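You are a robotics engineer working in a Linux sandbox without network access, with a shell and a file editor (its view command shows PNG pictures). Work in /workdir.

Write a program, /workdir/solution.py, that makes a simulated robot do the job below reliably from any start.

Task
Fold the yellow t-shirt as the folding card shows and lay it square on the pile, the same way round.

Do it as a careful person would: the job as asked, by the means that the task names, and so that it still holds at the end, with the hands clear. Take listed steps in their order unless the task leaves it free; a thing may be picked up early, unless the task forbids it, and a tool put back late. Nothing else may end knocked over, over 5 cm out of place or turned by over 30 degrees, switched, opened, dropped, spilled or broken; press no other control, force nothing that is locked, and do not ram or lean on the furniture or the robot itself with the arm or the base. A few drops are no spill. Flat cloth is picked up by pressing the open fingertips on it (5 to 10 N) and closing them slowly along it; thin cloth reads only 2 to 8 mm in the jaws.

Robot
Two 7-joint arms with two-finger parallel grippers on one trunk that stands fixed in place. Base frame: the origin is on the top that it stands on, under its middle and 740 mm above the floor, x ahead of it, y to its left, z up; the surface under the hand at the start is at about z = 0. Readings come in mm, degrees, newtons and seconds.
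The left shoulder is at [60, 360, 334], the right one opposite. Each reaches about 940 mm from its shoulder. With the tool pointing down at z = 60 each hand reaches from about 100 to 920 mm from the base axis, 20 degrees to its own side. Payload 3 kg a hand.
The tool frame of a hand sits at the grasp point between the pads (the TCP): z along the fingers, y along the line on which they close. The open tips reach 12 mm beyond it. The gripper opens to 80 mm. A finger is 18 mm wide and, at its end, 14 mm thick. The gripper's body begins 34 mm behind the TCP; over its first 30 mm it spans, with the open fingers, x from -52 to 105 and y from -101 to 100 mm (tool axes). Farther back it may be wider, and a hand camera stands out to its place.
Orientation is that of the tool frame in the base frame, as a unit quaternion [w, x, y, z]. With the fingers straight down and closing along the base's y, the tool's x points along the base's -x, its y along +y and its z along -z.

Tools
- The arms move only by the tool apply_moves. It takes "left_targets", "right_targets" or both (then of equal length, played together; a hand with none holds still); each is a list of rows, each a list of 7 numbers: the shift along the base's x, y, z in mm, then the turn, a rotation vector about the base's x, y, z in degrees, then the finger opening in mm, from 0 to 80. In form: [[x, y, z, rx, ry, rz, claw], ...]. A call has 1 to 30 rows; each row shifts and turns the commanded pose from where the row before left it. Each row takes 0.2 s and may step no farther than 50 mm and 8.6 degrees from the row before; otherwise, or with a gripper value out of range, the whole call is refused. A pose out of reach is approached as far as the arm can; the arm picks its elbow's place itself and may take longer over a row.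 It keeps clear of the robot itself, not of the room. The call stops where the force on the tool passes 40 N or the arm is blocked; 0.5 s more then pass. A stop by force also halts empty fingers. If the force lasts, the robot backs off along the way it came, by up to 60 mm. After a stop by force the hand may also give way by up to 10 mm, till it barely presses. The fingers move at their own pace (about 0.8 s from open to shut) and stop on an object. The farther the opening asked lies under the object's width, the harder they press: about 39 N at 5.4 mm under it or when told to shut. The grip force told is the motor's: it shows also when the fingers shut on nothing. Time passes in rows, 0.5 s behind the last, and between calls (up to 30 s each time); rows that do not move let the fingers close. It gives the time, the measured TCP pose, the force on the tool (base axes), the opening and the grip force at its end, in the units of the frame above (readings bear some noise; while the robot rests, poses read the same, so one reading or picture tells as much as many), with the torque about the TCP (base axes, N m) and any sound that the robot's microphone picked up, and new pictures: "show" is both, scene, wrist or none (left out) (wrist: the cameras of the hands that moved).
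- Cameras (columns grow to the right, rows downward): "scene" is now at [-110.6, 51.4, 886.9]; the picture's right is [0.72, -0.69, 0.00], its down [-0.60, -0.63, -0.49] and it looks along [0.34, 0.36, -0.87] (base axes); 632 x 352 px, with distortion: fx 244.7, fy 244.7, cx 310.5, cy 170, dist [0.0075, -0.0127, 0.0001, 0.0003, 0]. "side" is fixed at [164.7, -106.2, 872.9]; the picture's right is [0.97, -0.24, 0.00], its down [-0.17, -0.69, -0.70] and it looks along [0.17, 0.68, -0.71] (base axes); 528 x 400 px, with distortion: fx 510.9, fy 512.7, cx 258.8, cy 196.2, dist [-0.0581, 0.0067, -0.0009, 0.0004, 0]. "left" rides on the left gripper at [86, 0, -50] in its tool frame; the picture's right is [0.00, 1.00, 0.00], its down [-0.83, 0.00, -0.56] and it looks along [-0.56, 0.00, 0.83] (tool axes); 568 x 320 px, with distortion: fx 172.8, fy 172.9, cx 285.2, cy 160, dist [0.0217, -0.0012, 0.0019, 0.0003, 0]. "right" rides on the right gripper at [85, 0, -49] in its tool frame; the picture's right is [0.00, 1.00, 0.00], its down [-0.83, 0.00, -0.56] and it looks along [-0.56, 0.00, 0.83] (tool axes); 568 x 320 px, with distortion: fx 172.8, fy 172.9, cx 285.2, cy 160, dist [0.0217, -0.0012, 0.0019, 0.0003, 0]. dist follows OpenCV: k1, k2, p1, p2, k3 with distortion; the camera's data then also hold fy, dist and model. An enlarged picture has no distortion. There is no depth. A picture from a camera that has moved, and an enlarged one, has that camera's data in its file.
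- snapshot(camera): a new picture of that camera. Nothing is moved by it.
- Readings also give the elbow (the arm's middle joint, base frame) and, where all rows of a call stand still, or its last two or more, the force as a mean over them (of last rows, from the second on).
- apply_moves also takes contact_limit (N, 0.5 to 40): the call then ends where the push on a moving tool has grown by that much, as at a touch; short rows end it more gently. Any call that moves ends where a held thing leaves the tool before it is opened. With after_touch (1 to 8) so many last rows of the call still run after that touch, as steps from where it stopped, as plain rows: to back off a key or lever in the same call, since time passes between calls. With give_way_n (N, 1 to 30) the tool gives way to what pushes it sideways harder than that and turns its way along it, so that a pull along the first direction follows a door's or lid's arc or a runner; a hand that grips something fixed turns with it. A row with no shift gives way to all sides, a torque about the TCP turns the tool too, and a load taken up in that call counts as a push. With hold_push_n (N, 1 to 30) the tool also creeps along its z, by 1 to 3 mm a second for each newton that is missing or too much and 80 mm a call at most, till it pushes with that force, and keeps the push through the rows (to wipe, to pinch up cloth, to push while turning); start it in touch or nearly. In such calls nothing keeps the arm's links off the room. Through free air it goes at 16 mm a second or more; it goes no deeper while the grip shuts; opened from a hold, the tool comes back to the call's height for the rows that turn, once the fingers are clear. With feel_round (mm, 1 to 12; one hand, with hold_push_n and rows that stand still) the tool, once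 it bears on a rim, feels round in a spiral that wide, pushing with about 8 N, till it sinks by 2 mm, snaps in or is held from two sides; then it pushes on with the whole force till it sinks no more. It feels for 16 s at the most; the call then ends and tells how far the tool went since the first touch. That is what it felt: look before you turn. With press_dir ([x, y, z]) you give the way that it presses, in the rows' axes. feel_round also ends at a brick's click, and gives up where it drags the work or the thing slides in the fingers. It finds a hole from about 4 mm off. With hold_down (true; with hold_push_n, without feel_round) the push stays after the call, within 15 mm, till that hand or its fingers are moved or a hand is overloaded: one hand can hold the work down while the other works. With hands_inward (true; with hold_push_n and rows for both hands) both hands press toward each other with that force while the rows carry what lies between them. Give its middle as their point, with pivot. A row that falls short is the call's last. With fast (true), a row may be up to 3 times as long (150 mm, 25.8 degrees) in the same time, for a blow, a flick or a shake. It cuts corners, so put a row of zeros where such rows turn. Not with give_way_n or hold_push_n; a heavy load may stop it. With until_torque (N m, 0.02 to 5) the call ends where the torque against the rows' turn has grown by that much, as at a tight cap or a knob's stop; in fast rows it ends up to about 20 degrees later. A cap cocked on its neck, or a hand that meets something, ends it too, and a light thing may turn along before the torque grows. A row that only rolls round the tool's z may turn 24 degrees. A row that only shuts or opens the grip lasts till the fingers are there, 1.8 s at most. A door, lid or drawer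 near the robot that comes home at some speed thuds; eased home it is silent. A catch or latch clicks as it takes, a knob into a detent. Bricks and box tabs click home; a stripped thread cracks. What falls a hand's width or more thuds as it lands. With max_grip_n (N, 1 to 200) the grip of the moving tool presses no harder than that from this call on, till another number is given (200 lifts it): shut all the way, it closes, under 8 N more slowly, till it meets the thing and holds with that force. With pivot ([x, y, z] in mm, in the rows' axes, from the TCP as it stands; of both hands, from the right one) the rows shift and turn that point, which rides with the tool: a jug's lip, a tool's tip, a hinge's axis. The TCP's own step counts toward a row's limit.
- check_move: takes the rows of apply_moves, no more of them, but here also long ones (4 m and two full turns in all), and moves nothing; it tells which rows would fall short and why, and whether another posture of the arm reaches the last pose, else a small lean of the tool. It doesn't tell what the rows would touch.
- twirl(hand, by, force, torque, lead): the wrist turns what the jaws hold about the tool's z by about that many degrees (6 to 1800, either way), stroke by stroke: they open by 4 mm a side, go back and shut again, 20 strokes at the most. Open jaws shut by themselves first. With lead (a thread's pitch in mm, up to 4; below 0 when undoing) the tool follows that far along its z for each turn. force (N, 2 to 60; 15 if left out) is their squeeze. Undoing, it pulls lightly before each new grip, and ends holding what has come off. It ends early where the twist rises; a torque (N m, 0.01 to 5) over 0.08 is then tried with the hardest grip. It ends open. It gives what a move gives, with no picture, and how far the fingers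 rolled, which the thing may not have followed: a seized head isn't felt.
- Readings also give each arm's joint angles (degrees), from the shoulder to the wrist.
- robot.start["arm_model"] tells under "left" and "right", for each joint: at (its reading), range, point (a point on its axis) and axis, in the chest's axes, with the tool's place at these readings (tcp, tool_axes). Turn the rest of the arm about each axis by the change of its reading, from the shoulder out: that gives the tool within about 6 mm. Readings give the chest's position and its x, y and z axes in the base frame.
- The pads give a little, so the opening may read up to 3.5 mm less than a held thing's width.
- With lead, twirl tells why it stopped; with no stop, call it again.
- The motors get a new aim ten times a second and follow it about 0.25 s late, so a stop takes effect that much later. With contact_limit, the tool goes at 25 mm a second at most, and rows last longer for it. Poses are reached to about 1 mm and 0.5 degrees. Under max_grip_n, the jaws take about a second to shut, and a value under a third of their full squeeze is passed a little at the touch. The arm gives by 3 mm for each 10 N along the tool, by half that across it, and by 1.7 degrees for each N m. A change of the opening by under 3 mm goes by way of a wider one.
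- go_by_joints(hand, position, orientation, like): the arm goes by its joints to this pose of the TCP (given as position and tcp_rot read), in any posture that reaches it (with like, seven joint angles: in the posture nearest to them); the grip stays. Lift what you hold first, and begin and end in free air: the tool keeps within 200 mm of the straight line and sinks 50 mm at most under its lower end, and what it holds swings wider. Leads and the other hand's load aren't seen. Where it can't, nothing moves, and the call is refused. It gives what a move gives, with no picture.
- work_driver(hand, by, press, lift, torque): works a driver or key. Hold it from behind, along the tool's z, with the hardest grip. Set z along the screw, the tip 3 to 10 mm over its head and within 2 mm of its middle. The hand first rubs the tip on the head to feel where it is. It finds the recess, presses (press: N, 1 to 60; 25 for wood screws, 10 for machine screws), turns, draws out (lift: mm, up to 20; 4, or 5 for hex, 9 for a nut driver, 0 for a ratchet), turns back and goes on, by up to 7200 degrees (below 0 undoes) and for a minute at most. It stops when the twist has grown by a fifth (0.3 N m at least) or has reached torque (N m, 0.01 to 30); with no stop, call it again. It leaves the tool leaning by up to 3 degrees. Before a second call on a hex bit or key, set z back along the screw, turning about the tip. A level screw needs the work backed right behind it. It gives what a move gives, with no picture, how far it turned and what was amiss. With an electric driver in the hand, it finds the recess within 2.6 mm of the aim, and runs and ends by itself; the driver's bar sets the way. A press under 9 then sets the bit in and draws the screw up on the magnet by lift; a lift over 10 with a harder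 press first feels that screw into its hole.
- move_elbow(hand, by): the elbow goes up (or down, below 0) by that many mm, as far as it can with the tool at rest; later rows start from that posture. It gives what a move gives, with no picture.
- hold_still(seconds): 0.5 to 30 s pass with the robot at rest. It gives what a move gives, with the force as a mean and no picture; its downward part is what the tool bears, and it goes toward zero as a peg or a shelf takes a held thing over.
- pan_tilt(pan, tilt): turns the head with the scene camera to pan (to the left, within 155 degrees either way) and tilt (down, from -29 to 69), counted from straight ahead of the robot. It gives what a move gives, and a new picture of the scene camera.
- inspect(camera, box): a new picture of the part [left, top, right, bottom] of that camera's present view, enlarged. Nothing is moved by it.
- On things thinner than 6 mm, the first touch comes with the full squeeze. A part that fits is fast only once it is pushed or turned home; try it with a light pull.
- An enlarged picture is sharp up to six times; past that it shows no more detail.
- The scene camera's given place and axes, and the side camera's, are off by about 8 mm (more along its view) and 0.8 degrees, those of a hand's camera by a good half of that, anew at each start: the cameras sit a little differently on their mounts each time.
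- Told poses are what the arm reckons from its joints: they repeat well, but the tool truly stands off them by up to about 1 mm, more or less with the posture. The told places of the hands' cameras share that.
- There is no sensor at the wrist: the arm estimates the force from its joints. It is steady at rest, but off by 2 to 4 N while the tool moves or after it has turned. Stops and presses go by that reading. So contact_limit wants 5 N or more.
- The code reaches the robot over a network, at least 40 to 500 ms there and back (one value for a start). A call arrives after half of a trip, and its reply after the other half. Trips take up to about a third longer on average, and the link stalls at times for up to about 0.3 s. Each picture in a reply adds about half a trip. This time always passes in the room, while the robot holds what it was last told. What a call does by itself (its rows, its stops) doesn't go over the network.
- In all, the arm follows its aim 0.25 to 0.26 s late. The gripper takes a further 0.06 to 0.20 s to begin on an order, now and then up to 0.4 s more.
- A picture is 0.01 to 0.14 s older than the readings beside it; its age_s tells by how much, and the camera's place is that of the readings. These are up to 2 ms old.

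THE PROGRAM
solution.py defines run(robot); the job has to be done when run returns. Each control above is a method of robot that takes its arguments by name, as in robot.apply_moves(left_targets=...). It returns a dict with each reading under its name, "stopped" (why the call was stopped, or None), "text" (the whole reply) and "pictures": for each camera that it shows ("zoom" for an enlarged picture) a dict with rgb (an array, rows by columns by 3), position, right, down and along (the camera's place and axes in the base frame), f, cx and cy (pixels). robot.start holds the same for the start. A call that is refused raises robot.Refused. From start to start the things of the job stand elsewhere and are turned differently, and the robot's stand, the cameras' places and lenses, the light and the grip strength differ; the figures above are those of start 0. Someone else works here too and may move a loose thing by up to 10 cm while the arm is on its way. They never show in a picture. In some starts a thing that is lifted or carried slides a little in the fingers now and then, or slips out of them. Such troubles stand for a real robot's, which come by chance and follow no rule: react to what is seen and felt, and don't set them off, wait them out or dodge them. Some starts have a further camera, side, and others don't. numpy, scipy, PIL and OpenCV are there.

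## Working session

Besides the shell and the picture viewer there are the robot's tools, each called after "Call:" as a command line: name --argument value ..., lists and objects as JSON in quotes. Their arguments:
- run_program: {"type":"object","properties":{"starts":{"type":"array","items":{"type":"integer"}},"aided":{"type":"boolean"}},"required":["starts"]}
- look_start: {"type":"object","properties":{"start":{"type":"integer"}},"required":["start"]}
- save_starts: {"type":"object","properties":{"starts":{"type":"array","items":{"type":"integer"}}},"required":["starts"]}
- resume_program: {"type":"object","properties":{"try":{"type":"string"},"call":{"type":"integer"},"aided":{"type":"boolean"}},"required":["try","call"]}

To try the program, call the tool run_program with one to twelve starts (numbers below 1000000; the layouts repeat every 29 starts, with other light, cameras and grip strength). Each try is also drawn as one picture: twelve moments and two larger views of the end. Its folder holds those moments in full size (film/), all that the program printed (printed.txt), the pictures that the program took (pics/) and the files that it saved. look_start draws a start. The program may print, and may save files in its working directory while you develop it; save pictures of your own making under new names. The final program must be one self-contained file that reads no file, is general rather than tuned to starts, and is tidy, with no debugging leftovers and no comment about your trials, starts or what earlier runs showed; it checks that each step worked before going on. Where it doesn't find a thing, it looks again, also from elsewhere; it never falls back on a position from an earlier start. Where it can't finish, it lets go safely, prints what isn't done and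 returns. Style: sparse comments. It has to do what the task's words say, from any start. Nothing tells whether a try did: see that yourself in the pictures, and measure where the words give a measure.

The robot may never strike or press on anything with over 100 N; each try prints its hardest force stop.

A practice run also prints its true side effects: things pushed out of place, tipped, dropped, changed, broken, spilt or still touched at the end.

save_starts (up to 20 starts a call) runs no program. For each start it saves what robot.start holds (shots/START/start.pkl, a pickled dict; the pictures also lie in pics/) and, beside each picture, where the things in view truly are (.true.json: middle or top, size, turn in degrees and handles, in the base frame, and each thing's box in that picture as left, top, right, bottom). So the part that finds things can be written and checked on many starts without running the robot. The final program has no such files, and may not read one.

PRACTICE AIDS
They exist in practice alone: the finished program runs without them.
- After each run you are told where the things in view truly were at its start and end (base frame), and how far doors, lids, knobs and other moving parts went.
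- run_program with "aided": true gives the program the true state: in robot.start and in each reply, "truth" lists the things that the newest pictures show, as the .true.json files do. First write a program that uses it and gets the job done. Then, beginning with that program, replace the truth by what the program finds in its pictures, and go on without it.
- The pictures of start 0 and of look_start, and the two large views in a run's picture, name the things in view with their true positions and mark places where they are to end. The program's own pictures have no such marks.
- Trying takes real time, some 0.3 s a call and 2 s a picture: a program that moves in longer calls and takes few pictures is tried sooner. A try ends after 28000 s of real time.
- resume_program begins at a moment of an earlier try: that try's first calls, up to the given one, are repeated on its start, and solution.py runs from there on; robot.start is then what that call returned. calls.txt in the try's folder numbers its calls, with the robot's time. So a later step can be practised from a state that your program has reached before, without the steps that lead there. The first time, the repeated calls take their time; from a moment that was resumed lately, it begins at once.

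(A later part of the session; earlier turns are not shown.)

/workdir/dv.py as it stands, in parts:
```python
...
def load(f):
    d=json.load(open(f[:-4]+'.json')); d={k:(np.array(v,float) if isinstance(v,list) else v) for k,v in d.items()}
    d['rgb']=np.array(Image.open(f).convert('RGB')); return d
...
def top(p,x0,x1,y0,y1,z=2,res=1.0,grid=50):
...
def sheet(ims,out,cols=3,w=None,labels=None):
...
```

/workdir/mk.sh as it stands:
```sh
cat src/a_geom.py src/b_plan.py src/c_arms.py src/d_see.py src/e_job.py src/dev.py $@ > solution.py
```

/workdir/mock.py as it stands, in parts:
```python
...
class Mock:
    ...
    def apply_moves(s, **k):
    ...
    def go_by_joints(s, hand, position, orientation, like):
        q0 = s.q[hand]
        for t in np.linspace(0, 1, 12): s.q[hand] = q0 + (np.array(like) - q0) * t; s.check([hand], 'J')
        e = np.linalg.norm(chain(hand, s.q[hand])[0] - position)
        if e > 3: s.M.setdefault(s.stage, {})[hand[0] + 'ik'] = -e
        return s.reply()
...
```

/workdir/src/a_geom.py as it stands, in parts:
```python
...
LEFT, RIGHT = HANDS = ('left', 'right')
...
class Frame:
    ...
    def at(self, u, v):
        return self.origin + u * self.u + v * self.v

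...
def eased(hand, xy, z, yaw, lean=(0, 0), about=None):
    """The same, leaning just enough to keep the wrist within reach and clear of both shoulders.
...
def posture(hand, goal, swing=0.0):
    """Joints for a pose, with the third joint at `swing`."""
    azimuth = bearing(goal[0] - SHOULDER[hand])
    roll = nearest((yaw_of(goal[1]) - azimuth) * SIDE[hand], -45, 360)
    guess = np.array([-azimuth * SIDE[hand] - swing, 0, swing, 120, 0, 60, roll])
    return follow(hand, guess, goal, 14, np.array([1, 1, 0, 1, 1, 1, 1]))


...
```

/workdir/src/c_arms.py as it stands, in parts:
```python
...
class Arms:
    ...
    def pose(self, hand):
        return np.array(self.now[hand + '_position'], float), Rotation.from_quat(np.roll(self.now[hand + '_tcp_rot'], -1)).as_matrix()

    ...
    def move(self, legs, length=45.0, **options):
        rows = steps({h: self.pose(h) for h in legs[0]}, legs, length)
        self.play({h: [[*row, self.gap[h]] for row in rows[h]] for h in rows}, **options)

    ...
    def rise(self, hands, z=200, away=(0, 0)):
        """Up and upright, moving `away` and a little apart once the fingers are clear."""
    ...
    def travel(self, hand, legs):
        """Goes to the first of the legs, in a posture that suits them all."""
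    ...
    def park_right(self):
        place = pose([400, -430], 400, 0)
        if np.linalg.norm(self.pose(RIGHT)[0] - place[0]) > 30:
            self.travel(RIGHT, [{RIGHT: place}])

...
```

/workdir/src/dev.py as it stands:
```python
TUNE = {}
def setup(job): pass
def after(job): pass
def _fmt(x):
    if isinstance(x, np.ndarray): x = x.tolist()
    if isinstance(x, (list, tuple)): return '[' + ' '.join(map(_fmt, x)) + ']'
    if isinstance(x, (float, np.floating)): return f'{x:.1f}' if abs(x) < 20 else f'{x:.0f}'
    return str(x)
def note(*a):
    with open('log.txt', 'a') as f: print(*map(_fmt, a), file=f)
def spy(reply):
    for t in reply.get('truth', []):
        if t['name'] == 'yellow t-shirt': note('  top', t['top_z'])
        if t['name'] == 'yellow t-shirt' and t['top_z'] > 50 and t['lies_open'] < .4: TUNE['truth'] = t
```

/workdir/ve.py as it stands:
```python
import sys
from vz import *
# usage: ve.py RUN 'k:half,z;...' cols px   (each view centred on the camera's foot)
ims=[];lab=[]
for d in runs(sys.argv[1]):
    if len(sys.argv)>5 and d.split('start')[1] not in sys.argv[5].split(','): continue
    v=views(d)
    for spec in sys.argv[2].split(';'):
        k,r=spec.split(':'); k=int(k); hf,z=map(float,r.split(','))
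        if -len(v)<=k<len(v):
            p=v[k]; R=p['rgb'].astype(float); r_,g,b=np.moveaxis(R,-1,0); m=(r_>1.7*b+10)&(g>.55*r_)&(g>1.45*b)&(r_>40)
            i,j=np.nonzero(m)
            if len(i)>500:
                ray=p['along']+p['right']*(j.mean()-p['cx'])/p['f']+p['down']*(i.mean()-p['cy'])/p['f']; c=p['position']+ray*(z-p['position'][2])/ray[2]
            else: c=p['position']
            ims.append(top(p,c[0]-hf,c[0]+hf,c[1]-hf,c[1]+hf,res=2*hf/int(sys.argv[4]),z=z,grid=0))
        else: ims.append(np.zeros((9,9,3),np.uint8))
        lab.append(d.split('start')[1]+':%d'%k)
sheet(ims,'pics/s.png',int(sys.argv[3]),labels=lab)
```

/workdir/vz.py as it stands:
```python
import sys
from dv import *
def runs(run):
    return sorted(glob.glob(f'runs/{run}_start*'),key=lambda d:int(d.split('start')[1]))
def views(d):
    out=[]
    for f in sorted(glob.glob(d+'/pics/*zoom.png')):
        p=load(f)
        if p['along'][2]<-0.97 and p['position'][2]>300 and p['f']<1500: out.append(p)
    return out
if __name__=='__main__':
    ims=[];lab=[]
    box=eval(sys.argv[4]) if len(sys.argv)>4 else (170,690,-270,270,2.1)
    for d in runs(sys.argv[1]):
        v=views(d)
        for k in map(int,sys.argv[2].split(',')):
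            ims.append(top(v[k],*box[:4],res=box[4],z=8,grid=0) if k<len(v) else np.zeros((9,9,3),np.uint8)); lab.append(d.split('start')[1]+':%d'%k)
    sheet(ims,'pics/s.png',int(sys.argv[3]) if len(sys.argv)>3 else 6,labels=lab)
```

```bash
cd /workdir; cat > l3.sh <<'EOF'
for d in $(ls -d runs/$1_start* | sort -V); do echo "== ${d#*start} $(grep -v "${2:-TROUBLE}" $d/log.txt | sed 's/(the readings.*one//; s/the force on the tool passed its limit//' | cut -c1-${3:-200} | tr '\n' '|' | tr -s ' ' | sed 's/\.0\b//g; s/| /|/g')"; done
EOF
sh l3.sh 029 'TROUBLE\|^pile'; python ve.py 029 '-2:170,50;-1:170,50' 6 250 17,2,8,12,14,19,7,3
```

```text
== 0 [125 10 30 1] 0 A|top 8|top 8|top 8|mount [1 -2 1.8 0.5 -0.2 -0.4] [1.1 6.9] [0.3 0.8]|top 8|spread [203 435] 4 440 246 166 384 161017|shut [14.3 14.5] [3.7 3.3]|top 37|half [299 239] 85 440 [246 247 248] 324 336 collar 83|shut [14.5 14.5] [3.7 2.9]|top 38|strip [408 450] 85 [436 176] [[172 177 178 180 178]]|shut [20] [1.1]|
== 2 [215 100 10] 1 A|top 8|top 8|top 8|mount [0.5 -0.5 4 -0.3 0.2 0.2] [1.3 3.7] [0.3 0.8]|top 8|spread [204 -16.6] 4 440 246 165 383 160400|shut [14.7 14.1] [2.2 4.3]|top 38|half [229 108] 0.9 437 [251 253 253] 311 334 collar 92|shut [14.5 14.2] [3.4 4]|top 48|strip [448 19.1] 0.3 [430 180] [[172 183 183 180 179]]|shut [16.5 16.5] [4.3 2.2]|top 61|bundle [408 29] 185 [202 181] [[202 186]]|top 61|top 58|ready [0.9 -1.4] -2 [199 182] [[199 184]] alpha 140|shut [17.3] [7.4]|top 84|placed [0.5 -5.2] -8.5 [207 185] [[-103 106] [-106 95]]|corners [[-102 -84] [93 -112] [113 65] [-83 91]]|f [0.9 -0.4 1.6] [0.7 -1.3 0]|f [0.8 -0.6 3.5] [5.7 1.2 7.4]|top 77|after [-6.3 -3.9] -16.5 [210 208] [[-128 112] [-119 109]]|
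== 3 [215 100 30] 0 A|top 8|top 8|top 8|mount [1.2 -0.6 -1.8 0.2 -0.1 0] [0.8 3.3] [0.3 0.8]|top 8|spread [205 -115] 3.8 436 244 164 381 157779|shut [14.6 13.9] [4.6 4.3]|top 49|half [242 -237] 4 431 [255 255 247] 316 325 collar 92|shut [15 14.3] [2.7 6.5]|top 48|strip [450 -132] 4.2 [428 178] [[175 179 180 177 177]]|shut [16.5 16.3] [6.8 4.9]|top 40|top 40|bundle [403 -140] 181 [219 180] [[219 186]]|top 40|top 37|ready [2.5 -2] 1.2 [218 180] [[218 186]] alpha 95|shut [18.9] [9.7]|top 92|placed [-8.6 -5.3] -6.3 [216 183] [[-122 96] [-103 99]]|corners [[-125 -87] [81 -101] [91 71] [-94 95]]|!! [stopped in row 6 (left hand): at 40 N ] [[256 238 67] [-6.2 -1 38 169 2.4 36 30]]|
== 4 [235 120 10] 0 C|top 8|top 8|top 8|mount [2.3 0.2 -12.4 -0.1 0.3 -0.1] [1.6 5] [0.3 0.8]|top 8|spread [205 84] 4.1 439 246 165 383 159926|!! [stopped in row 5 (right hand): at 40 N ] [[234 -45 16.1] [60 19.2 0.9 160 0 0.5 -123]] [[574 -63 14.7] [40 48 -0.1 97 -0.1 36 93]]|
== 7 [150 40 15 1] 1 B|top 8|top 8|top 8|mount [3 1.5 -3.6 0.5 -0.3 -0.4] [1 4.5] [0.3 0.8]|top 8|spread [171 412] 3.3 440 245 165 383 160171|shut [13.7 14.3] [5 3.6]|top 35|half [265 210] 85 436 [258 260 256] 329 338 collar 93|shut [13.7 14.5] [4.1 3.4]|top 38|strip [370 417] 84 [432 174] [[169 168 175 176 179]]|shut [19.9] [2.7]|top 63|top 63|bundle [360 312] 263 [225 170] [[225 172]]|top 63|top 59|ready [1.7 -5.3] 2.5 [225 169] [[225 173]] alpha 97|shut [21] [4.3]|top 100|placed [8.1 -16.7] 4.9 [225 179] [[-104 124] [-108 80]]|corners [[-78 63] [-71 -108] [128 -90] [106 83]]|f [-1.1 -2.8 11.6] [1.9 -0.8 4.3]|top 93|after [7.1 -15.9] 5.4 [226 180] [[-106 124] [-108 82]]|
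== 8 [235 120 30] 0 B|top 8|top 8|top 8|mount [-6 3 -0.2 -0.6 0 -0.4] [2.6 11] [0.3 0.8]|top 8|spread [204 -16.6] 4 440 245 165 384 160394|shut [15.1 14.1] [3.9 3.2]|top 29|half [228 110] 1.6 435 [250 251 248] 325 330 collar 82|shut [14.5 14.3] [3.7 3]|top 39|strip [446 23] 2.1 [430 181] [[179 182 182 179 177]]|shut [16.2 16.9] [3.5 2.5]|top 55|bundle [426 26] 178 [212 192] [[212 198]]|top 55|top 59|ready [-0.5 -1.3] -2 [211 195] [[211 198]] alpha 99|shut [17.1] [6.1]|top 96|placed [18.7 -42] -9.3 [182 268] [[-81 107] [-198 99]]|corners [[-45 70] [-74 -157] [21 -230] [68 91]]|f [-0.2 -0.1 1.9] [0.3 -1 1.7]|top 93|after [3.4 -43] 22 [219 250] [[-83 106] [-197 98]]|
== 12 [215 100 30] 1 C|top 8|top 8|top 8|mount [2.7 -1.5 -2.8 -0.6 0 0.2] [1.8 5.6] [0.3 1.1]|top 8|spread [206 -15.5] 4 438 246 165 380 159248|shut [14.5 14.7] [3 3.5]|top 30|half [233 112] 0.7 431 [256 253 241] 318 332 collar 88|shut [14.4 14.7] [3 2.8]|top 47|strip [449 21] 1.4 [428 182] [[179 183 183 176 173]]|shut [16.1 16.5] [4.2 2.5]|top 48|top 48|bundle [407 28] 179 [210 183] [[210 186]]|top 48|top 41|ready [5.7 0] 0.6 [214 185] [[214 189]] alpha 134|shut [18.6] [6.2]|top 77|placed [-2 -4.7] -5 [213 191] [[-110 101] [-107 94]]|corners [[-111 -85] [79 -113] [80 98] [-98 85]]|f [-0.1 2.7 6.7] [-1 -2.6 9.1]|top 78|after [6.3 31] -3 [212 188] [[-100 111] [-67 126]]|
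== 13 [215 100 0] 0 A|top 8|top 8|top 8|mount [4.3 0.9 -13.3 0 -0.4 -0] [1 2.8] [0.3 0.8]|top 8|spread [205 -14.8] 3.9 439 246 165 382 159712|!! [stopped in row 4 (right hand): at 42 N ] [[247 -161 14.8] [34 17.9 19.8 172 30 -11.6 -160]] [[587 -174 15] [45 62 0.9 69 -1.2 49 100]]|
== 14 [215 100 10] 1 B|top 8|top 8|top 8|mount [-1.2 2.6 -7.7 -0.3 0.4 -0.4] [1.7 6.1] [0.3 0.9]|top 8|spread [204 185] 4 438 246 165 382 159572|shut [14.4 14.3] [4.3 3.5]|top 30|half [237 285] 0.9 435 [260 255 239] 325 329 collar 84|shut [14.4 14.7] [4.1 3.4]|top 44|strip [456 199] 0.3 [432 176] [[165 174 180 176 180]]|shut [16.2 16.1] [6.3 2.2]|top 45|top 45|bundle [402 202] 187 [208 178] [[208 188]]|top 45|top 39|ready [1.4 4.5] 0.9 [207 179] [[207 190]] alpha 126|shut [20] [7.7]|top 81|placed [-2.5 -8.4] -1.2 [210 191] [[-109 103] [-110 91]]|corners [[-81 81] [-112 -90] [89 -118] [82 91]]|f [-4.4 -1.1 24] [-6.6 -1.2 18]|top 80|after [5.5 -1.6] -2.3 [212 197] [[-103 113] [-108 101]]|
== 17 [235 120 10] 1 B|top 8|top 8|top 8|mount [5 -0.2 3.6 0.2 0.1 0.5] [1.5 8.2] [0.3 0.7]|top 8|spread [205 -115] 3.9 438 245 164 382 159266|shut [14.5 14.6] [4.8 4.2]|top 29|half [242 -236] 4.6 437 [260 259 252] 316 327 collar 91|shut [14.5 14.7] [4.2 5.7]|top 45|strip [452 -127] 5 [435 178] [[174 179 178 176 176]]|shut [17.8 16.4] [5.7 3.9]|top 50|bundle [422 -137] 177 [215 184] [[215 189]]|top 50|top 46|ready [0.7 0.4] -0.3 [216 184] [[216 190]] alpha 89|shut [19] [8.4]|top 86|placed [-3.3 4.1] -3.9 [213 181] [[-114 104] [-94 98]]|corners [[-111 -78] [77 -88] [87 96] [-84 100]]|f [-0.5 2.3 12.8] [-0.9 2.1 12.5]|top 85|after [13.6 4.5] -4.7 [216 182] [[-98 123] [-94 98]]|
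== 19 [235 120 10] 1 A|top 8|top 8|top 8|mount [2.3 -3.6 6.8 -0.4 0.1 -0.1] [1.5 4.2] [0.3 0.7]|top 8|spread [204 184] 3.9 440 247 166 384 160486|shut [14.6 14.4] [4.4 3.6]|top 34|half [235 274] 0.7 436 [257 259 258] 307 336 collar 99|shut [14.6 14.3] [4.3 4.5]|top 42|strip [453 185] -0.5 [428 180] [[159 180 183 180 184]]|shut [16.5 17] [5.9 0]|shut [16.8 16.5] [3.9 1.7]|top 59|bundle [449 229] 186 [277 167] [[277 201]]|top 59|top 54|ready [18.3 -3.3] -22 [279 164] [[279 205]] alpha 132|top 53|ready [5.1 0.2] -3.6 [279 165] [[279 204]] alpha 132|shut [15.4] [3.5]|top 90|placed [18 -8.4] 7.9 [224 194] [[-94 137] [-107 97]]|corners [[-72 57] [-77 -101] [150 -55] [112 106]]|f [1.1 -0.3 6.3] [1.4 0.6 -2.8]|f [1.1 -1.7 6.5] [-7.3 5.2 25]|top 83|after [-10.7 -23] 27 [252 198] [[-130 120] [-144 107]]|
== 21 [215 100 0] 0 C|top 8|top 8|top 8|mount [-3.4 -0.7 -1.5 0.4 -0.6 -0.2] [1.4 9.8] [0.3 0.8]|top 8|spread [203 284] 4.1 439 246 164 383 160180|shut [14.1 14.5] [3 3.8]|top 33|half [248 348] 3.3 430 [260 256 241] 313 333 collar 93|!! refused right it found no way there; nothing moved [285 64 200] [-10.9 -39 -0.5 144 -0.5 74 -11.3]|!! [right hand out of reach, approached as far as the arm can: row 16 (row 16: the arm would meet the robot's body; short by 6 mm and 2 degrees)] [[321 -92 263] [-30 -74 68 150 63 87 119]]|
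```

View /workdir/pics/s.png

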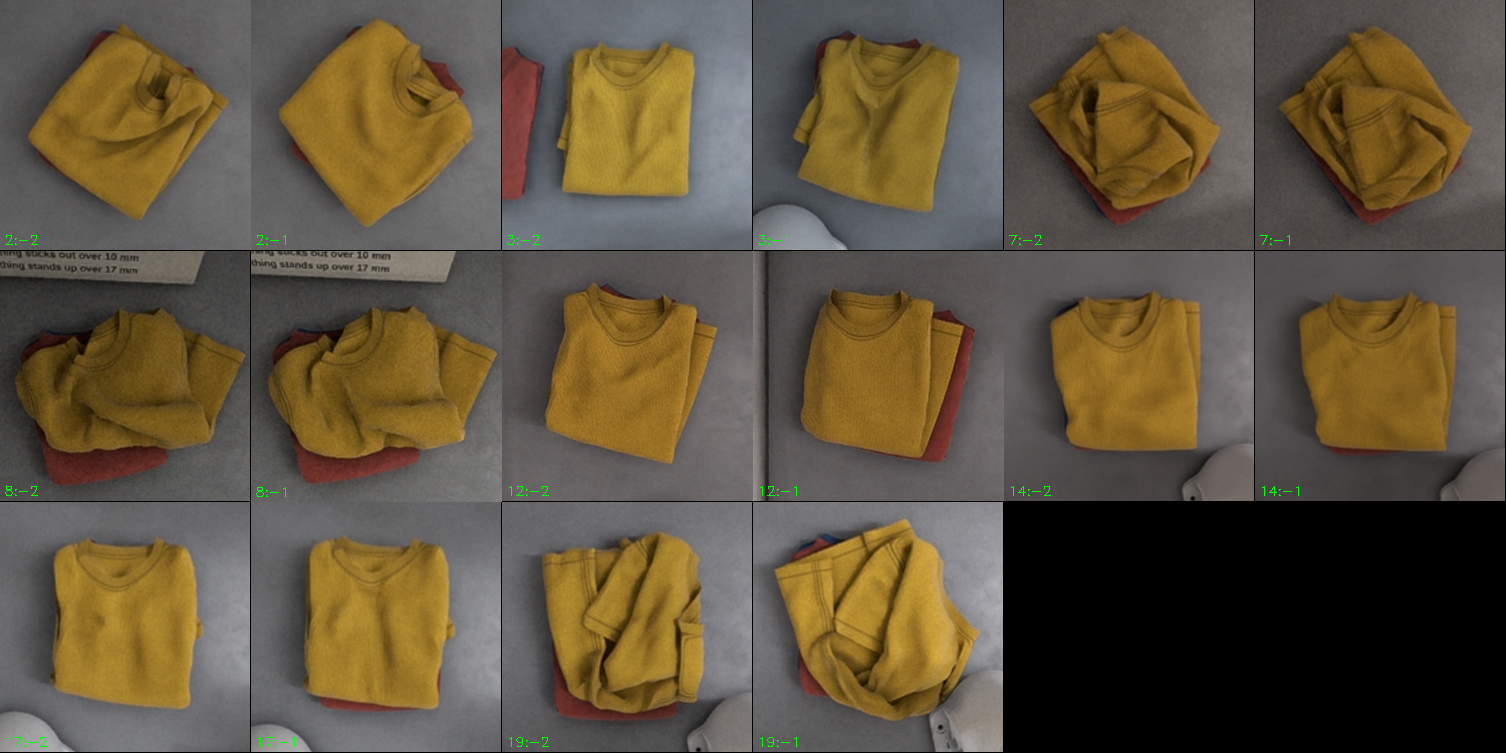

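```bash
cd /workdir && cat > vs.py <<'EOF'
import sys
from vz import *
# usage: vs.py RUN starts 'stage,stage' cols px ; stages: half strip bundle ready placed after (last look before that log line)
def yc(p,z):
    r_,g,b=np.moveaxis(p['rgb'].astype(float),-1,0); m=((r_>1.7*b+10)&(g>.55*r_)&(g>1.45*b)&(r_>40)).astype(np.uint8)
    n,l,st,ce=cv2.connectedComponentsWithStats(m); k=1+st[1:,4].argmax(); j,i=st[k,0]+st[k,2]/2,st[k,1]+st[k,3]/2
    ray=p['along']+p['right']*(j-p['cx'])/p['f']+p['down']*(i-p['cy'])/p['f']; return p['position']+ray*(z-p['position'][2])/ray[2]
Z=dict(half=4,strip=10,bundle=18,ready=18,placed=58,after=58)
ims=[];lab=[];px=int(sys.argv[5])
for d in runs(sys.argv[1]):
    s=d.split('start')[1]
    if sys.argv[2]!='all' and s not in sys.argv[2].split(','): continue
    v=[load(f) for f in sorted(glob.glob(d+'/pics/*zoom.png'))]; at={}; k=-1
    for l in open(d+'/log.txt'):
        w=l.split()[0]
        if w in('top','look'): k+=1; t=l.split()[1]
        else: at[w]=(k,t if k>=0 else '')
    for st in sys.argv[3].split(','):
        if st not in at: ims.append(np.zeros((9,9,3),np.uint8)); lab.append(''); continue
        p=v[at[st][0]]; z=Z.get(st,58); c=yc(p,z); hf=140 if st in('strip','bundle','ready') else 160
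        if st in('strip','half') and 'full' not in sys.argv: c=c+([90,0,0] if c[1]<380 else [0,90,0]); hf=140 if st=='strip' else 190
        elif st in('strip','half'): hf=240
        ims.append(top(p,c[0]-hf,c[0]+hf,c[1]-hf,c[1]+hf,res=2*hf/px,z=z,grid=0)); lab.append(f'{s} {st} {at[st][1]}')
sheet(ims,'pics/s.png',int(sys.argv[4]),labels=lab)
EOF
python vs.py 029 2,3,8,12,14,17,19,7 strip,bundle 6 250
```

```text
(no output)
```

View /workdir/pics/s.png

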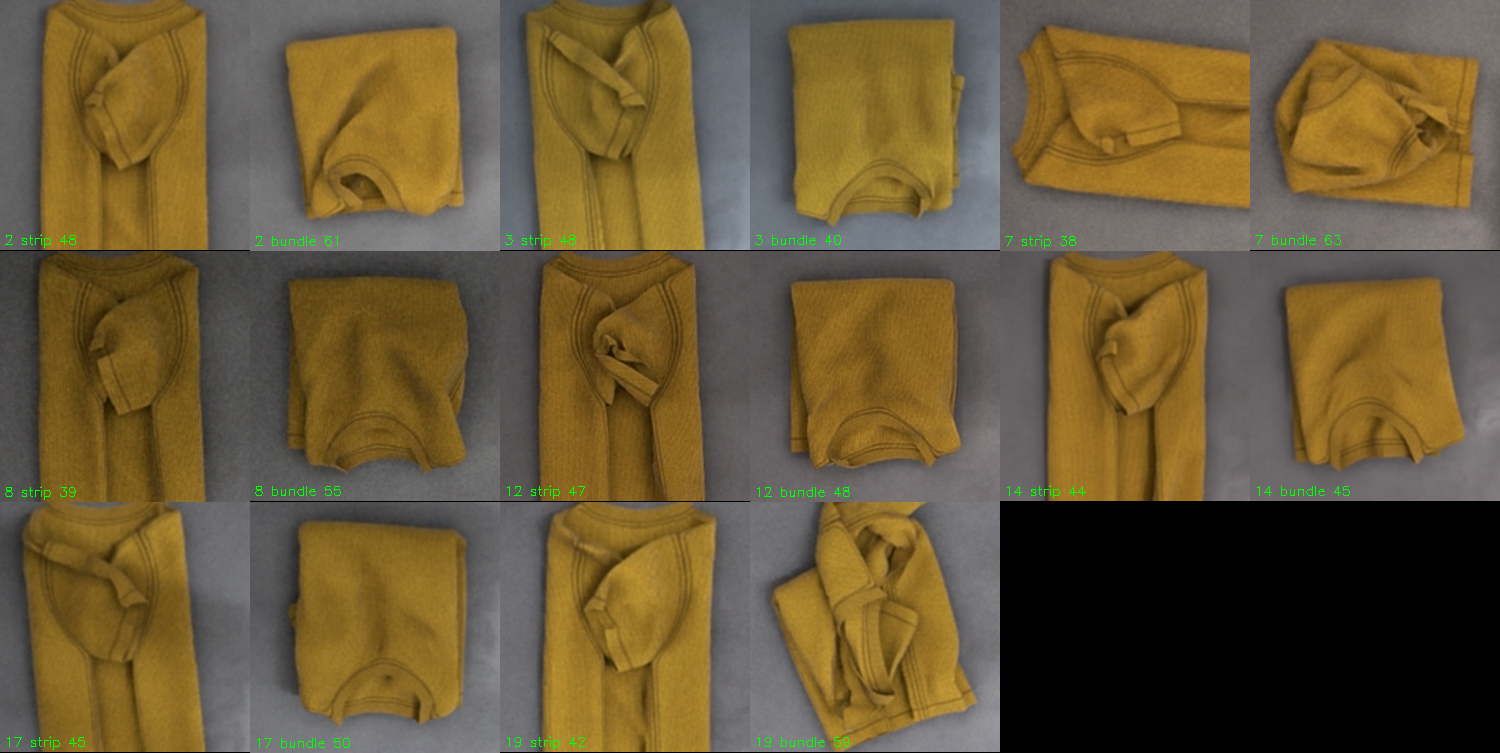

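```bash
cd /workdir && sed -n 131,166p lib5.py | cut -c1-260; grep -n "hemfold\|kind\b.*=" e1[3-7].py | cut -c1-220; sed -n 9,40p e17.py | cut -c1-230
```

```text
def halve(b, P, shift=150, end=0):
    ang, U, V, u0, v0 = frame(P); us = u0 + np.array([100., 200, 300])
    vm = np.mean(edge(P, U, V, us, 1) + edge(P, U, V, us, 0)) / 2
    ut = {h: edge(P, V, U, [vm + S[h] * 74], 1)[0] for h in H}
    b.both([{'left': ([520, 190, 200], down(-60)), 'right': ([520, -190, 200], down(60))}], step=45)
    A = firm(b, {h: dict(e=ut[h] * U + (vm + S[h] * 76) * V, n=U, yaw=yaw_for(U, -90 * S[h]), depth=36, gap=44) for h in H})
    R0 = {h: b.pose(h)[1] for h in A}; ax = np.array([U[1], -U[0], 0]); um = np.mean([A[h] @ U for h in H])
    pts = [(um - u0, 60, 0), (265 + shift, 200, 0), (215 + shift, 200, 8), (140 + shift, 145, 20), (60 + shift, 95, 30), (end + shift, 62, 30)]
    b.both([{h: (P3(A[h] + U * (u0 + s - um), z), rv(ax * l) @ R0[h]) for h in A} for s, z, l in pts], step=22)
    b.grips(H, [70, 70])
    b.both([{h: (b.pose(h)[0] + [*(-U * 20), 50], None) for h in A}], step=25)
    b.both([{'left': ([450, 180, 280], down(-45)), 'right': ([450, -220, 280], down(45))}, {'left': ([480, 100, 350], down(0)), 'right': (PARK['right'], down(0))}], step=45)

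def rect(P, near):
    import cv2
    a = cv2.minAreaRect(P.astype(np.float32))[2]; ang = near + (a - near + 45) % 90 - 45; U = dirv(ang); V = dirv(ang + 90)
    note('  ang', round(ang))
    return ang, U, V, box(P, U, V)

def hemfold(b, P, reach, lean):
    ang, U, V, u0, v0 = frame(P); us = u0 + np.array([20., 60])
    hi, lo = edge(P, U, V, us, 1).mean(), edge(P, U, V, us, 0).mean(); vm = (hi + lo) / 2
    us = u0 + np.array([330., 380]); vc = np.mean(edge(P, U, V, us, 1) + edge(P, U, V, us, 0)) / 2
    ut = {h: edge(P, V, U, [vm + S[h] * 74], 0)[0] for h in H}
    un_ = edge(P, V, U, [vc], 1)[0]
    b.both([{'left': ([330, 150, 200], down(-70)), 'right': ([330, -190, 200], down(70))}], step=45)
    A = firm(b, {h: dict(e=ut[h] * U + (vm + S[h] * 75) * V, n=-U, yaw=yaw_for(U, -90 * S[h]), depth=32, gap=38) for h in H})
    cc = {h: dict(z=55, lean=lean, dyaw=0) for h in A}; cc['rel'] = 'plain'
    fold2(b, A, {h: (un_ + reach) * U + (vc + S[h] * 75) * V for h in A}, cc)
    b.both([{'left': ([520, 180, 280], down(-45)), 'right': ([520, -220, 280], down(45))}, {'left': ([480, 100, 350], down(0)), 'right': (PARK['right'], down(0))}], step=45)
    return ang

def thick(b, e, n, yaw, depth, lean=4, out=8):
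    jump(b, 'left', P3(e, 200), yaw)
    return pinch3(b, {'left': dict(e=e, n=n, yaw=yaw, depth=depth, gap=depth + out, lean=lean, z=22)}, push=13)['left']

    park(b)
    flip7(b, lane, 235, c)
    away(b)
    t, P = see(b, 'flipped', 500, 0, 3)
    t, P = second(b, P, dict(l=(30, 40, 45, 55), dep=[34, 28][i % 2]), 182)
    halve(b, P)
    t, P = see(b, 'halved', 560, 0, 20); note('top', t['top_z'])
    ang, U, V, (u0, u1, v0, v1) = rect(P, 0); m = (u0 + u1) / 2 * U + (v0 + v1) / 2 * V
    pc = np.array([342., 416]); D = dirv(78); F = dirv(-12)
    sp = [(75, 45), (100, 45), (100, 75), 5][i % 4]
    if sp == 5:
        jump(b, 'left', P3(m, 200), ang - 180)
        f = [3, 6, 10][i // 4]
        b.go('left', P3(m, 42))
        b.grip('left', [80] * 8, hold_push_n=f); b.log('  pressed', 'left')
        b.play({'left': [[0, 0, 0, 0, 0, 7.5, 80]] * 24}, hold_push_n=f)
    else:
        e = (u0 + u1) / 2 * U + v0 * V
        jump(b, 'left', P3(e, 200), ang - 180)
        A = firm(b, {'left': dict(e=e, n=-V, yaw=ang - 180, depth=55, gap=65, lean=8, z=34)})['left']
        R, z = sp; c0 = A + V * (R - 20)
        b.path('left', [(P3(c0 + dirv(ang - 90 + a) * R, z), down(ang - 180 + min(180, a))) for a in range(0, 181, 15)], step=15)
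        p = b.pose('left')[0]
        b.path('left', [(P3(p[:2] + V * 50, z), None), (P3(p[:2] + V * 70, 32), None)], step=15)
        b.r.inspect(camera='left', box=[100, 0, 468, 320])
        b.play({'left': [[*(V * 10), 0, 0, 0, 0, g] for g in (25, 50, 70)]}); b.gap['left'] = 70
    b.go('left', b.pose('left')[0] + [0, 0, 80])
    t, P = see(b, 'spun', 560, 40, 20); note('top', t['top_z'])
    ang, U, V, (u0, u1, v0, v1) = rect(P, 0)
    e = (u0 + u1) / 2 * U + v1 * V
    b.go('left', P3(e, 120), down(ang))
    A = firm(b, {'left': dict(e=e, n=V, yaw=ang, depth=55, gap=65, lean=[8, 0, 4][i % 3], z=34)})['left']
```

```bash
cd /workdir && tail -4 runs/029_start4/calls.txt; cat > p1.py <<'EOF'
def run(robot):
    A=Arms(robot); A.gap=dict(left=38.,right=38.)
    def mv(tag,rows,hands=HANDS,**o):
        r=A.now=robot.apply_moves(**{h+'_targets':rows for h in hands},**o)
        note(tag,r['clock'],*[(h[0],round(r[h+'_position'][2],1),r[h+'_contact_force'],r.get(h+'_mean force',[0,0,0])[2],r[h+'_finger_gap']) for h in hands],(r['stopped'] or '')[:25])
    Z=[0]*6+[38]
    mv('rest',[Z]*2)
    for k in range(7): mv('step',[[0,0,-1 if k<3 else -.7,0,0,0,38],Z,Z])
    for k in range(3):
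        mv('up',[[0,0,17-A.now['right_position'][2]+(4 if k==0 else 0),0,0,0,38],Z])
        mv('push4',[Z]*4,hold_push_n=9); mv(' more',[Z]*3,hold_push_n=9); mv(' more',[Z]*6,hold_push_n=9)
    mv('up',[[0,0,2,0,0,0,38],Z])
    mv('push',[Z]*12,[RIGHT],hold_push_n=5)
EOF
sh mk.sh p1.py
```

```text
12 29.6 s go_by_joints
13 31.7 s apply_moves
14 33.4 s apply_moves
15 35.3 s apply_moves
```

Call:
resume_program --try "runs/029_start4" --call 13

```text
start 4: the program ran to its end; ended at 68 s after 22 calls; force stops 1, the hardest at 40 N; side effects: child tee is still touched; picture: runs/030_start4/film.png
truly, at the start (base frame, mm): yellow t-shirt middle [436.0, 100.0, 2.0], its own corners (two of the hem, then the upper outer ends) [[193.0, 250.0, 2.0], [217.0, -82.0, 2.0], [568.0, -143.0, 3.0], [533.0, 360.0, 3.0]], the middle of its top edge [639.0, 115.0, 2.0], 100% lying open; folding card middle [662.0, 548.0, 107.0], turned -88.0 degrees; leaflet middle [689.0, -400.0, 133.0], turned -90.0 degrees; folded red t-shirt middle [292.0, 453.0, 31.0], turned -64.0 degrees; folded blue t-shirt middle [299.0, 459.0, 10.0], turned -67.0 degrees; small wire guard middle [350.0, -310.0, 77.0], turned -90.0 degrees; black thumb nut middle [436.0, -396.0, 70.0], turned -90.0 degrees; cracked propeller middle [350.0, -310.0, 40.0], turned -70.0 degrees; exhaust fan middle [350.0, -310.0, 37.0], turned -90.0 degrees
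truly, at the end (base frame, mm): yellow t-shirt middle [436.0, 100.0, 2.0], its own corners (two of the hem, then the upper outer ends) [[194.0, 250.0, 2.0], [216.0, -78.0, 2.0], [569.0, -144.0, 2.0], [533.0, 360.0, 2.0]], the middle of its top edge [638.0, 114.0, 2.0], 100% lying open; exhaust fan middle [350.0, -310.0, 37.0], turned -90.0 degrees; cracked propeller middle [350.0, -310.0, 40.0], turned -70.0 degrees; small wire guard middle [350.0, -310.0, 77.0], turned -90.0 degrees; leaflet middle [689.0, -400.0, 133.0], turned -90.0 degrees
```

```bash
cd /workdir && cat runs/030_start4/log.txt
```

```text
rest 33 [l 16.9 [1.3 -0.8 0.1] 0.2 38] [r 17.0 [1.9 -3.3 -4.5] -4.2 37] 
step 34 [l 15.9 [1.5 -0.7 0.7] 0.7 38] [r 17.1 [1.0 -3.6 -2.5] -3.5 37] 
step 36 [l 15.3 [1.3 -0.6 0.8] 1.0 38] [r 16.0 [1.6 -2.9 -2.1] -2.1 37] 
step 37 [l 14.8 [1.5 -0.7 1.9] 1.9 38] [r 15.1 [1.6 -4.5 -0.4] -0.5 37] 
step 39 [l 14.5 [1.5 -0.4 2.9] 2.8 38] [r 14.7 [2.9 -4.6 2.4] 1.8 37] 
step 40 [l 14.2 [0.8 -0.1 4.9] 4.9 38] [r 14.7 [2.7 -5.0 2.6] 2.6 37] 
step 42 [l 14.2 [0.8 0.1 4.9] 4.9 38] [r 14.4 [0.6 -5.5 1.7] 2.3 37] 
step 44 [l 14.1 [0.2 0.5 6.9] 7.1 38] [r 14.4 [2.1 -5.1 0.6] 4.7 37] 
up 45 [l 18.0 [1.3 -0.3 0.0] 0 38] [r 18.4 [-0.6 -3.5 -4.4] 0 37] 
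push4 46 [l 14.2 [-0.9 -0.3 9.9] 7.0 38] [r 14.6 [1.5 -4.8 2.2] 6.8 37] 
 more 48 [l 14.2 [0.7 1.4 8.4] 8.7 38] [r 13.9 [0.0 -7.4 24] 11.2 37] 
 more 50 [l 14.2 [-1.1 0.1 9.9] 9.0 38] [r 14.0 [-0.2 -8.2 17.4] 8.2 37] 
up 51 [l 14.5 [-0.3 0.6 3.8] 0 38] [r 14.7 [3.5 -3.8 3.0] 0 37] 
push4 53 [l 14.2 [-0.3 0.4 9.0] 8.1 38] [r 13.9 [-0.7 -5.5 16.8] 7.3 37] 
 more 54 [l 14.2 [-1.8 -0.3 9.2] 9.2 38] [r 14.3 [0.5 -4.6 1.4] 8.0 37] 
 more 57 [l 14.2 [-1.4 0.0 10.4] 9.1 38] [r 13.8 [-0.1 -6.7 20] 9.6 37] 
up 58 [l 14.5 [0.3 -0.9 4.4] 0 38] [r 14.4 [1.4 -2.5 0.9] 0 37] 
push4 60 [l 14.2 [-0.6 -0.1 8.4] 8.0 38] [r 13.8 [1.1 -7.9 17.5] 7.9 37] 
 more 61 [l 14.2 [-1.0 -1.2 10.5] 9.0 38] [r 14.2 [2.1 -5.3 2.7] 7.2 37] 
 more 63 [l 14.3 [1.4 -1.5 6.9] 9.2 38] [r 13.7 [-1.0 -8.5 30] 9.3 37] 
up 64 [l 14.6 [0.6 -0.8 2.0] 0 38] [r 14.0 [1.9 -3.4 1.1] 0 38] stopped in row 1 (right h
push 68 [r 13.9 [-1.4 -3.3 6.8] 4.8 38] 
```

```bash
cd /workdir && cat > p1.py <<'EOF'
def run(robot):
    A=Arms(robot); A.gap=dict(left=38.,right=38.); Z=[0]*6+[38]
    A.rise(HANDS); A.travel(LEFT,[{LEFT:pose([500,330],350,0)}])
    def test(h,xy,yaw,sw,push=9,lean=(0,0)):
        xy=np.array(xy,float); g=eased(h,xy,130,yaw)
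        try: A.now=robot.go_by_joints(hand=h,position=g[0].tolist(),like=posture(h,g,sw).tolist(),orientation=np.roll(Rotation.from_matrix(g[1]).as_quat(),1).tolist())
        except robot.Refused as e: note('refused',e); return
        try: A.move([{h:eased(h,xy,65,yaw)},{h:pose(xy,17,yaw,lean)}])
        except Trouble as e: pass
        F=[]
        for n in (4,2,2,2,2):
            r=A.now=robot.apply_moves(**{h+'_targets':[Z]*n},hold_push_n=push); F.append(r[h+'_contact_force'][2])
            if r['stopped']: F.append('stop'); break
        note(h,xy,yaw,sw,push,lean,r[h+'_joint angles'],r[h+'_position'][2],F)
        A.now=robot.apply_moves(**{h+'_targets':[[0,0,10,0,0,0,38]]})
        A.move([{h:eased(h,xy,130,yaw)}])
    test(RIGHT,[234,-45],184,0,6)
    test(RIGHT,[234,-45],184,35)
    test(RIGHT,[234,-45],4,0)
    test(RIGHT,[234,-45],184,0,9,(-8,0))
    test(RIGHT,[260,20],184,0)
    A.park_right()
    test(LEFT,[234,45],-184,0)
    test(LEFT,[240,170],-184,0)
    test(LEFT,[240,170],0,0)
EOF
sh mk.sh p1.py
```

```text
(no output)
```

Call:
resume_program --try "runs/029_start4" --call 13

```text
start 4: the program crashed; ended at 116 s after 48 calls; force stops 6, the hardest at 40 N; side effects: none; picture: runs/031_start4/film.png
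truly, at the start (base frame, mm): yellow t-shirt middle [436.0, 100.0, 2.0], its own corners (two of the hem, then the upper outer ends) [[193.0, 250.0, 2.0], [217.0, -82.0, 2.0], [568.0, -143.0, 3.0], [533.0, 360.0, 3.0]], the middle of its top edge [639.0, 115.0, 2.0], 100% lying open; folding card middle [662.0, 548.0, 107.0], turned -88.0 degrees; leaflet middle [689.0, -400.0, 133.0], turned -90.0 degrees; folded red t-shirt middle [292.0, 453.0, 31.0], turned -64.0 degrees; folded blue t-shirt middle [299.0, 459.0, 10.0], turned -67.0 degrees; small wire guard middle [350.0, -310.0, 77.0], turned -90.0 degrees; black thumb nut middle [436.0, -396.0, 70.0], turned -90.0 degrees; cracked propeller middle [350.0, -310.0, 40.0], turned -70.0 degrees; exhaust fan middle [350.0, -310.0, 37.0], turned -90.0 degrees
truly, at the end (base frame, mm): yellow t-shirt middle [436.0, 100.0, 2.0], its own corners (two of the hem, then the upper outer ends) [[194.0, 248.0, 2.0], [217.0, -80.0, 2.0], [568.0, -143.0, 2.0], [533.0, 360.0, 3.0]], the middle of its top edge [639.0, 115.0, 2.0], 100% lying open; folded red t-shirt middle [292.0, 453.0, 31.0], turned -64.0 degrees; folded blue t-shirt middle [299.0, 459.0, 10.0], turned -67.0 degrees; black thumb nut middle [436.0, -396.0, 70.0], turned -90.0 degrees; small wire guard middle [350.0, -310.0, 77.0], turned -90.0 degrees; cracked propeller middle [350.0, -310.0, 40.0], turned -70.0 degrees; exhaust fan middle [350.0, -310.0, 37.0], turned -90.0 degrees; black thumb nut middle [264.0, -224.0, 70.0], turned -90.0 degrees; scrap tray middle [472.0, -550.0, 13.0], turned -90.0 degrees; new propeller middle [270.0, -535.0, 13.0], turned -93.0 degrees; leaflet middle [689.0, -400.0, 133.0], turned -90.0 degrees
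Traceback (most recent call last):
  File "solution.py", line 698, in run
    test(LEFT,[240,170],-184,0)
    ~~~~^^^^^^^^^^^^^^^^^^^^^^^
  File "solution.py", line 690, in test
    A.move([{h:eased(h,xy,130,yaw)}])
    ~~~~~~^^^^^^^^^^^^^^^^^^^^^^^^^^^
  File "solution.py", line 294, in move
    self.play({h: [[*row, self.gap[h]] for row in rows[h]] for h in rows}, **options)
    ~~~~~~~~~^^^^^^^^^^^^^^^^^^^^^^^^^^^^^^^^^^^^^^^^^^^^^^^^^^^^^^^^^^^^^^^^^^^^^^^^
  File "solution.py", line 290, in play
    raise Trouble(self.now['stopped'] or 'a pose is out of reach')
<run_path>.Trouble: a pose is out of reach
```

```bash
cd /workdir && cat runs/031_start4/log.txt; sed -n 2,25p lib5.py | cut -c1-200
```

```text
right [234 -45] 184 0 6 [0 0] [60 19.5 0.8 160 -2.2 0.8 -121] 14.9 [-0.5 stop]
right [234 -45] 184 35 9 [0 0] [44 21 7.4 157 -42 3.8 -91] 14.8 [0.3 3.5 1.4 0.9 1.6 stop]
right [234 -45] 4 0 9 [0 0] [60 19.5 0.5 159 -2.1 1.1 59] 14.8 [4.0 6.2 9.2 8.3 7.7]
right [234 -45] 184 0 9 [-8 0] [47 19.5 13.2 157 14.0 8.2 -138] 15.4 [0.8 stop]
right [260 20] 184 0 9 [0 0] [54 24 5.6 147 -13.3 9.2 -112] 14.7 [7.7 0.5 0.7 stop]
left [234 45] -184 0 9 [0 0] [60 19.0 0.3 160 -1.6 1.3 -122] 17.2 [-0.6 stop]
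left [240 170] -184 0 9 [0 0] [59 17.4 -20 173 -32 -11.0 -113] 14.9 [0.7 stop]
!! [left hand out of reach, approached as far as the arm can: row 1 (row 1: joint 4 at its end (1 is at the shoulder); short by 18.0 mm and 3.0 degrees)] [[240 169 42] [28 7.2 7.3 174 -38 2.4 -111]]
def pinch3(b, G, push=9):
    """hands already above"""
    C = {h: g['e'] + g['n'] * (g['gap'] / 2 - g['depth']) for h, g in G.items()}
    R = {h: rv(np.array([-g['n'][1], g['n'][0], 0]) * g.get('lean', 0)) @ down(g['yaw']) for h, g in G.items()}
    for h in G: b.gap[h] = G[h]['gap']
    z = {h: G[h].get('z', 17) for h in G}
    b.both([{h: (P3(C[h], z[h] + 45), R[h]) for h in G}, {h: (P3(C[h], z[h]), None) for h in G}], step=45)
    b.play({h: [[0] * 6 + [G[h]['gap']]] * 4 for h in G}, hold_push_n=push)
    z0 = [b.s[h + '_position'][2] for h in G]
    k = 3
    rows = {h: [[*(-g['n'] * g['gap'] / 2 / k * g.get('slide', 1)), 0, 0, 0, 0, g['gap'] * (1 - (i + 1) / k)] for i in range(k)] + [[0] * 7] * 2 for h, g in G.items()}
    for h in G: b.gap[h] = 0
    b.play(rows, hold_push_n=push)
    note('  shut', z0, [b.s[h + '_finger_gap'] for h in G])
    return {h: b.pose(h)[0][:2] for h in G}

def firm(b, G):
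    for k in range(3):
        A = pinch3(b, G)
        if all(b.s[h + '_finger_gap'] > 1.5 for h in G): return A
        b.play({h: [[*(g['n'] * 8), 0, 0, 0, 0, 30], [*(g['n'] * 8), 0, 0, 0, 0, 40], [0, 0, 40, 0, 0, 0, 40]] for h, g in G.items()})
        for h in G: G[h]['depth'] += 4; G[h]['gap'] += 4
    return A
```

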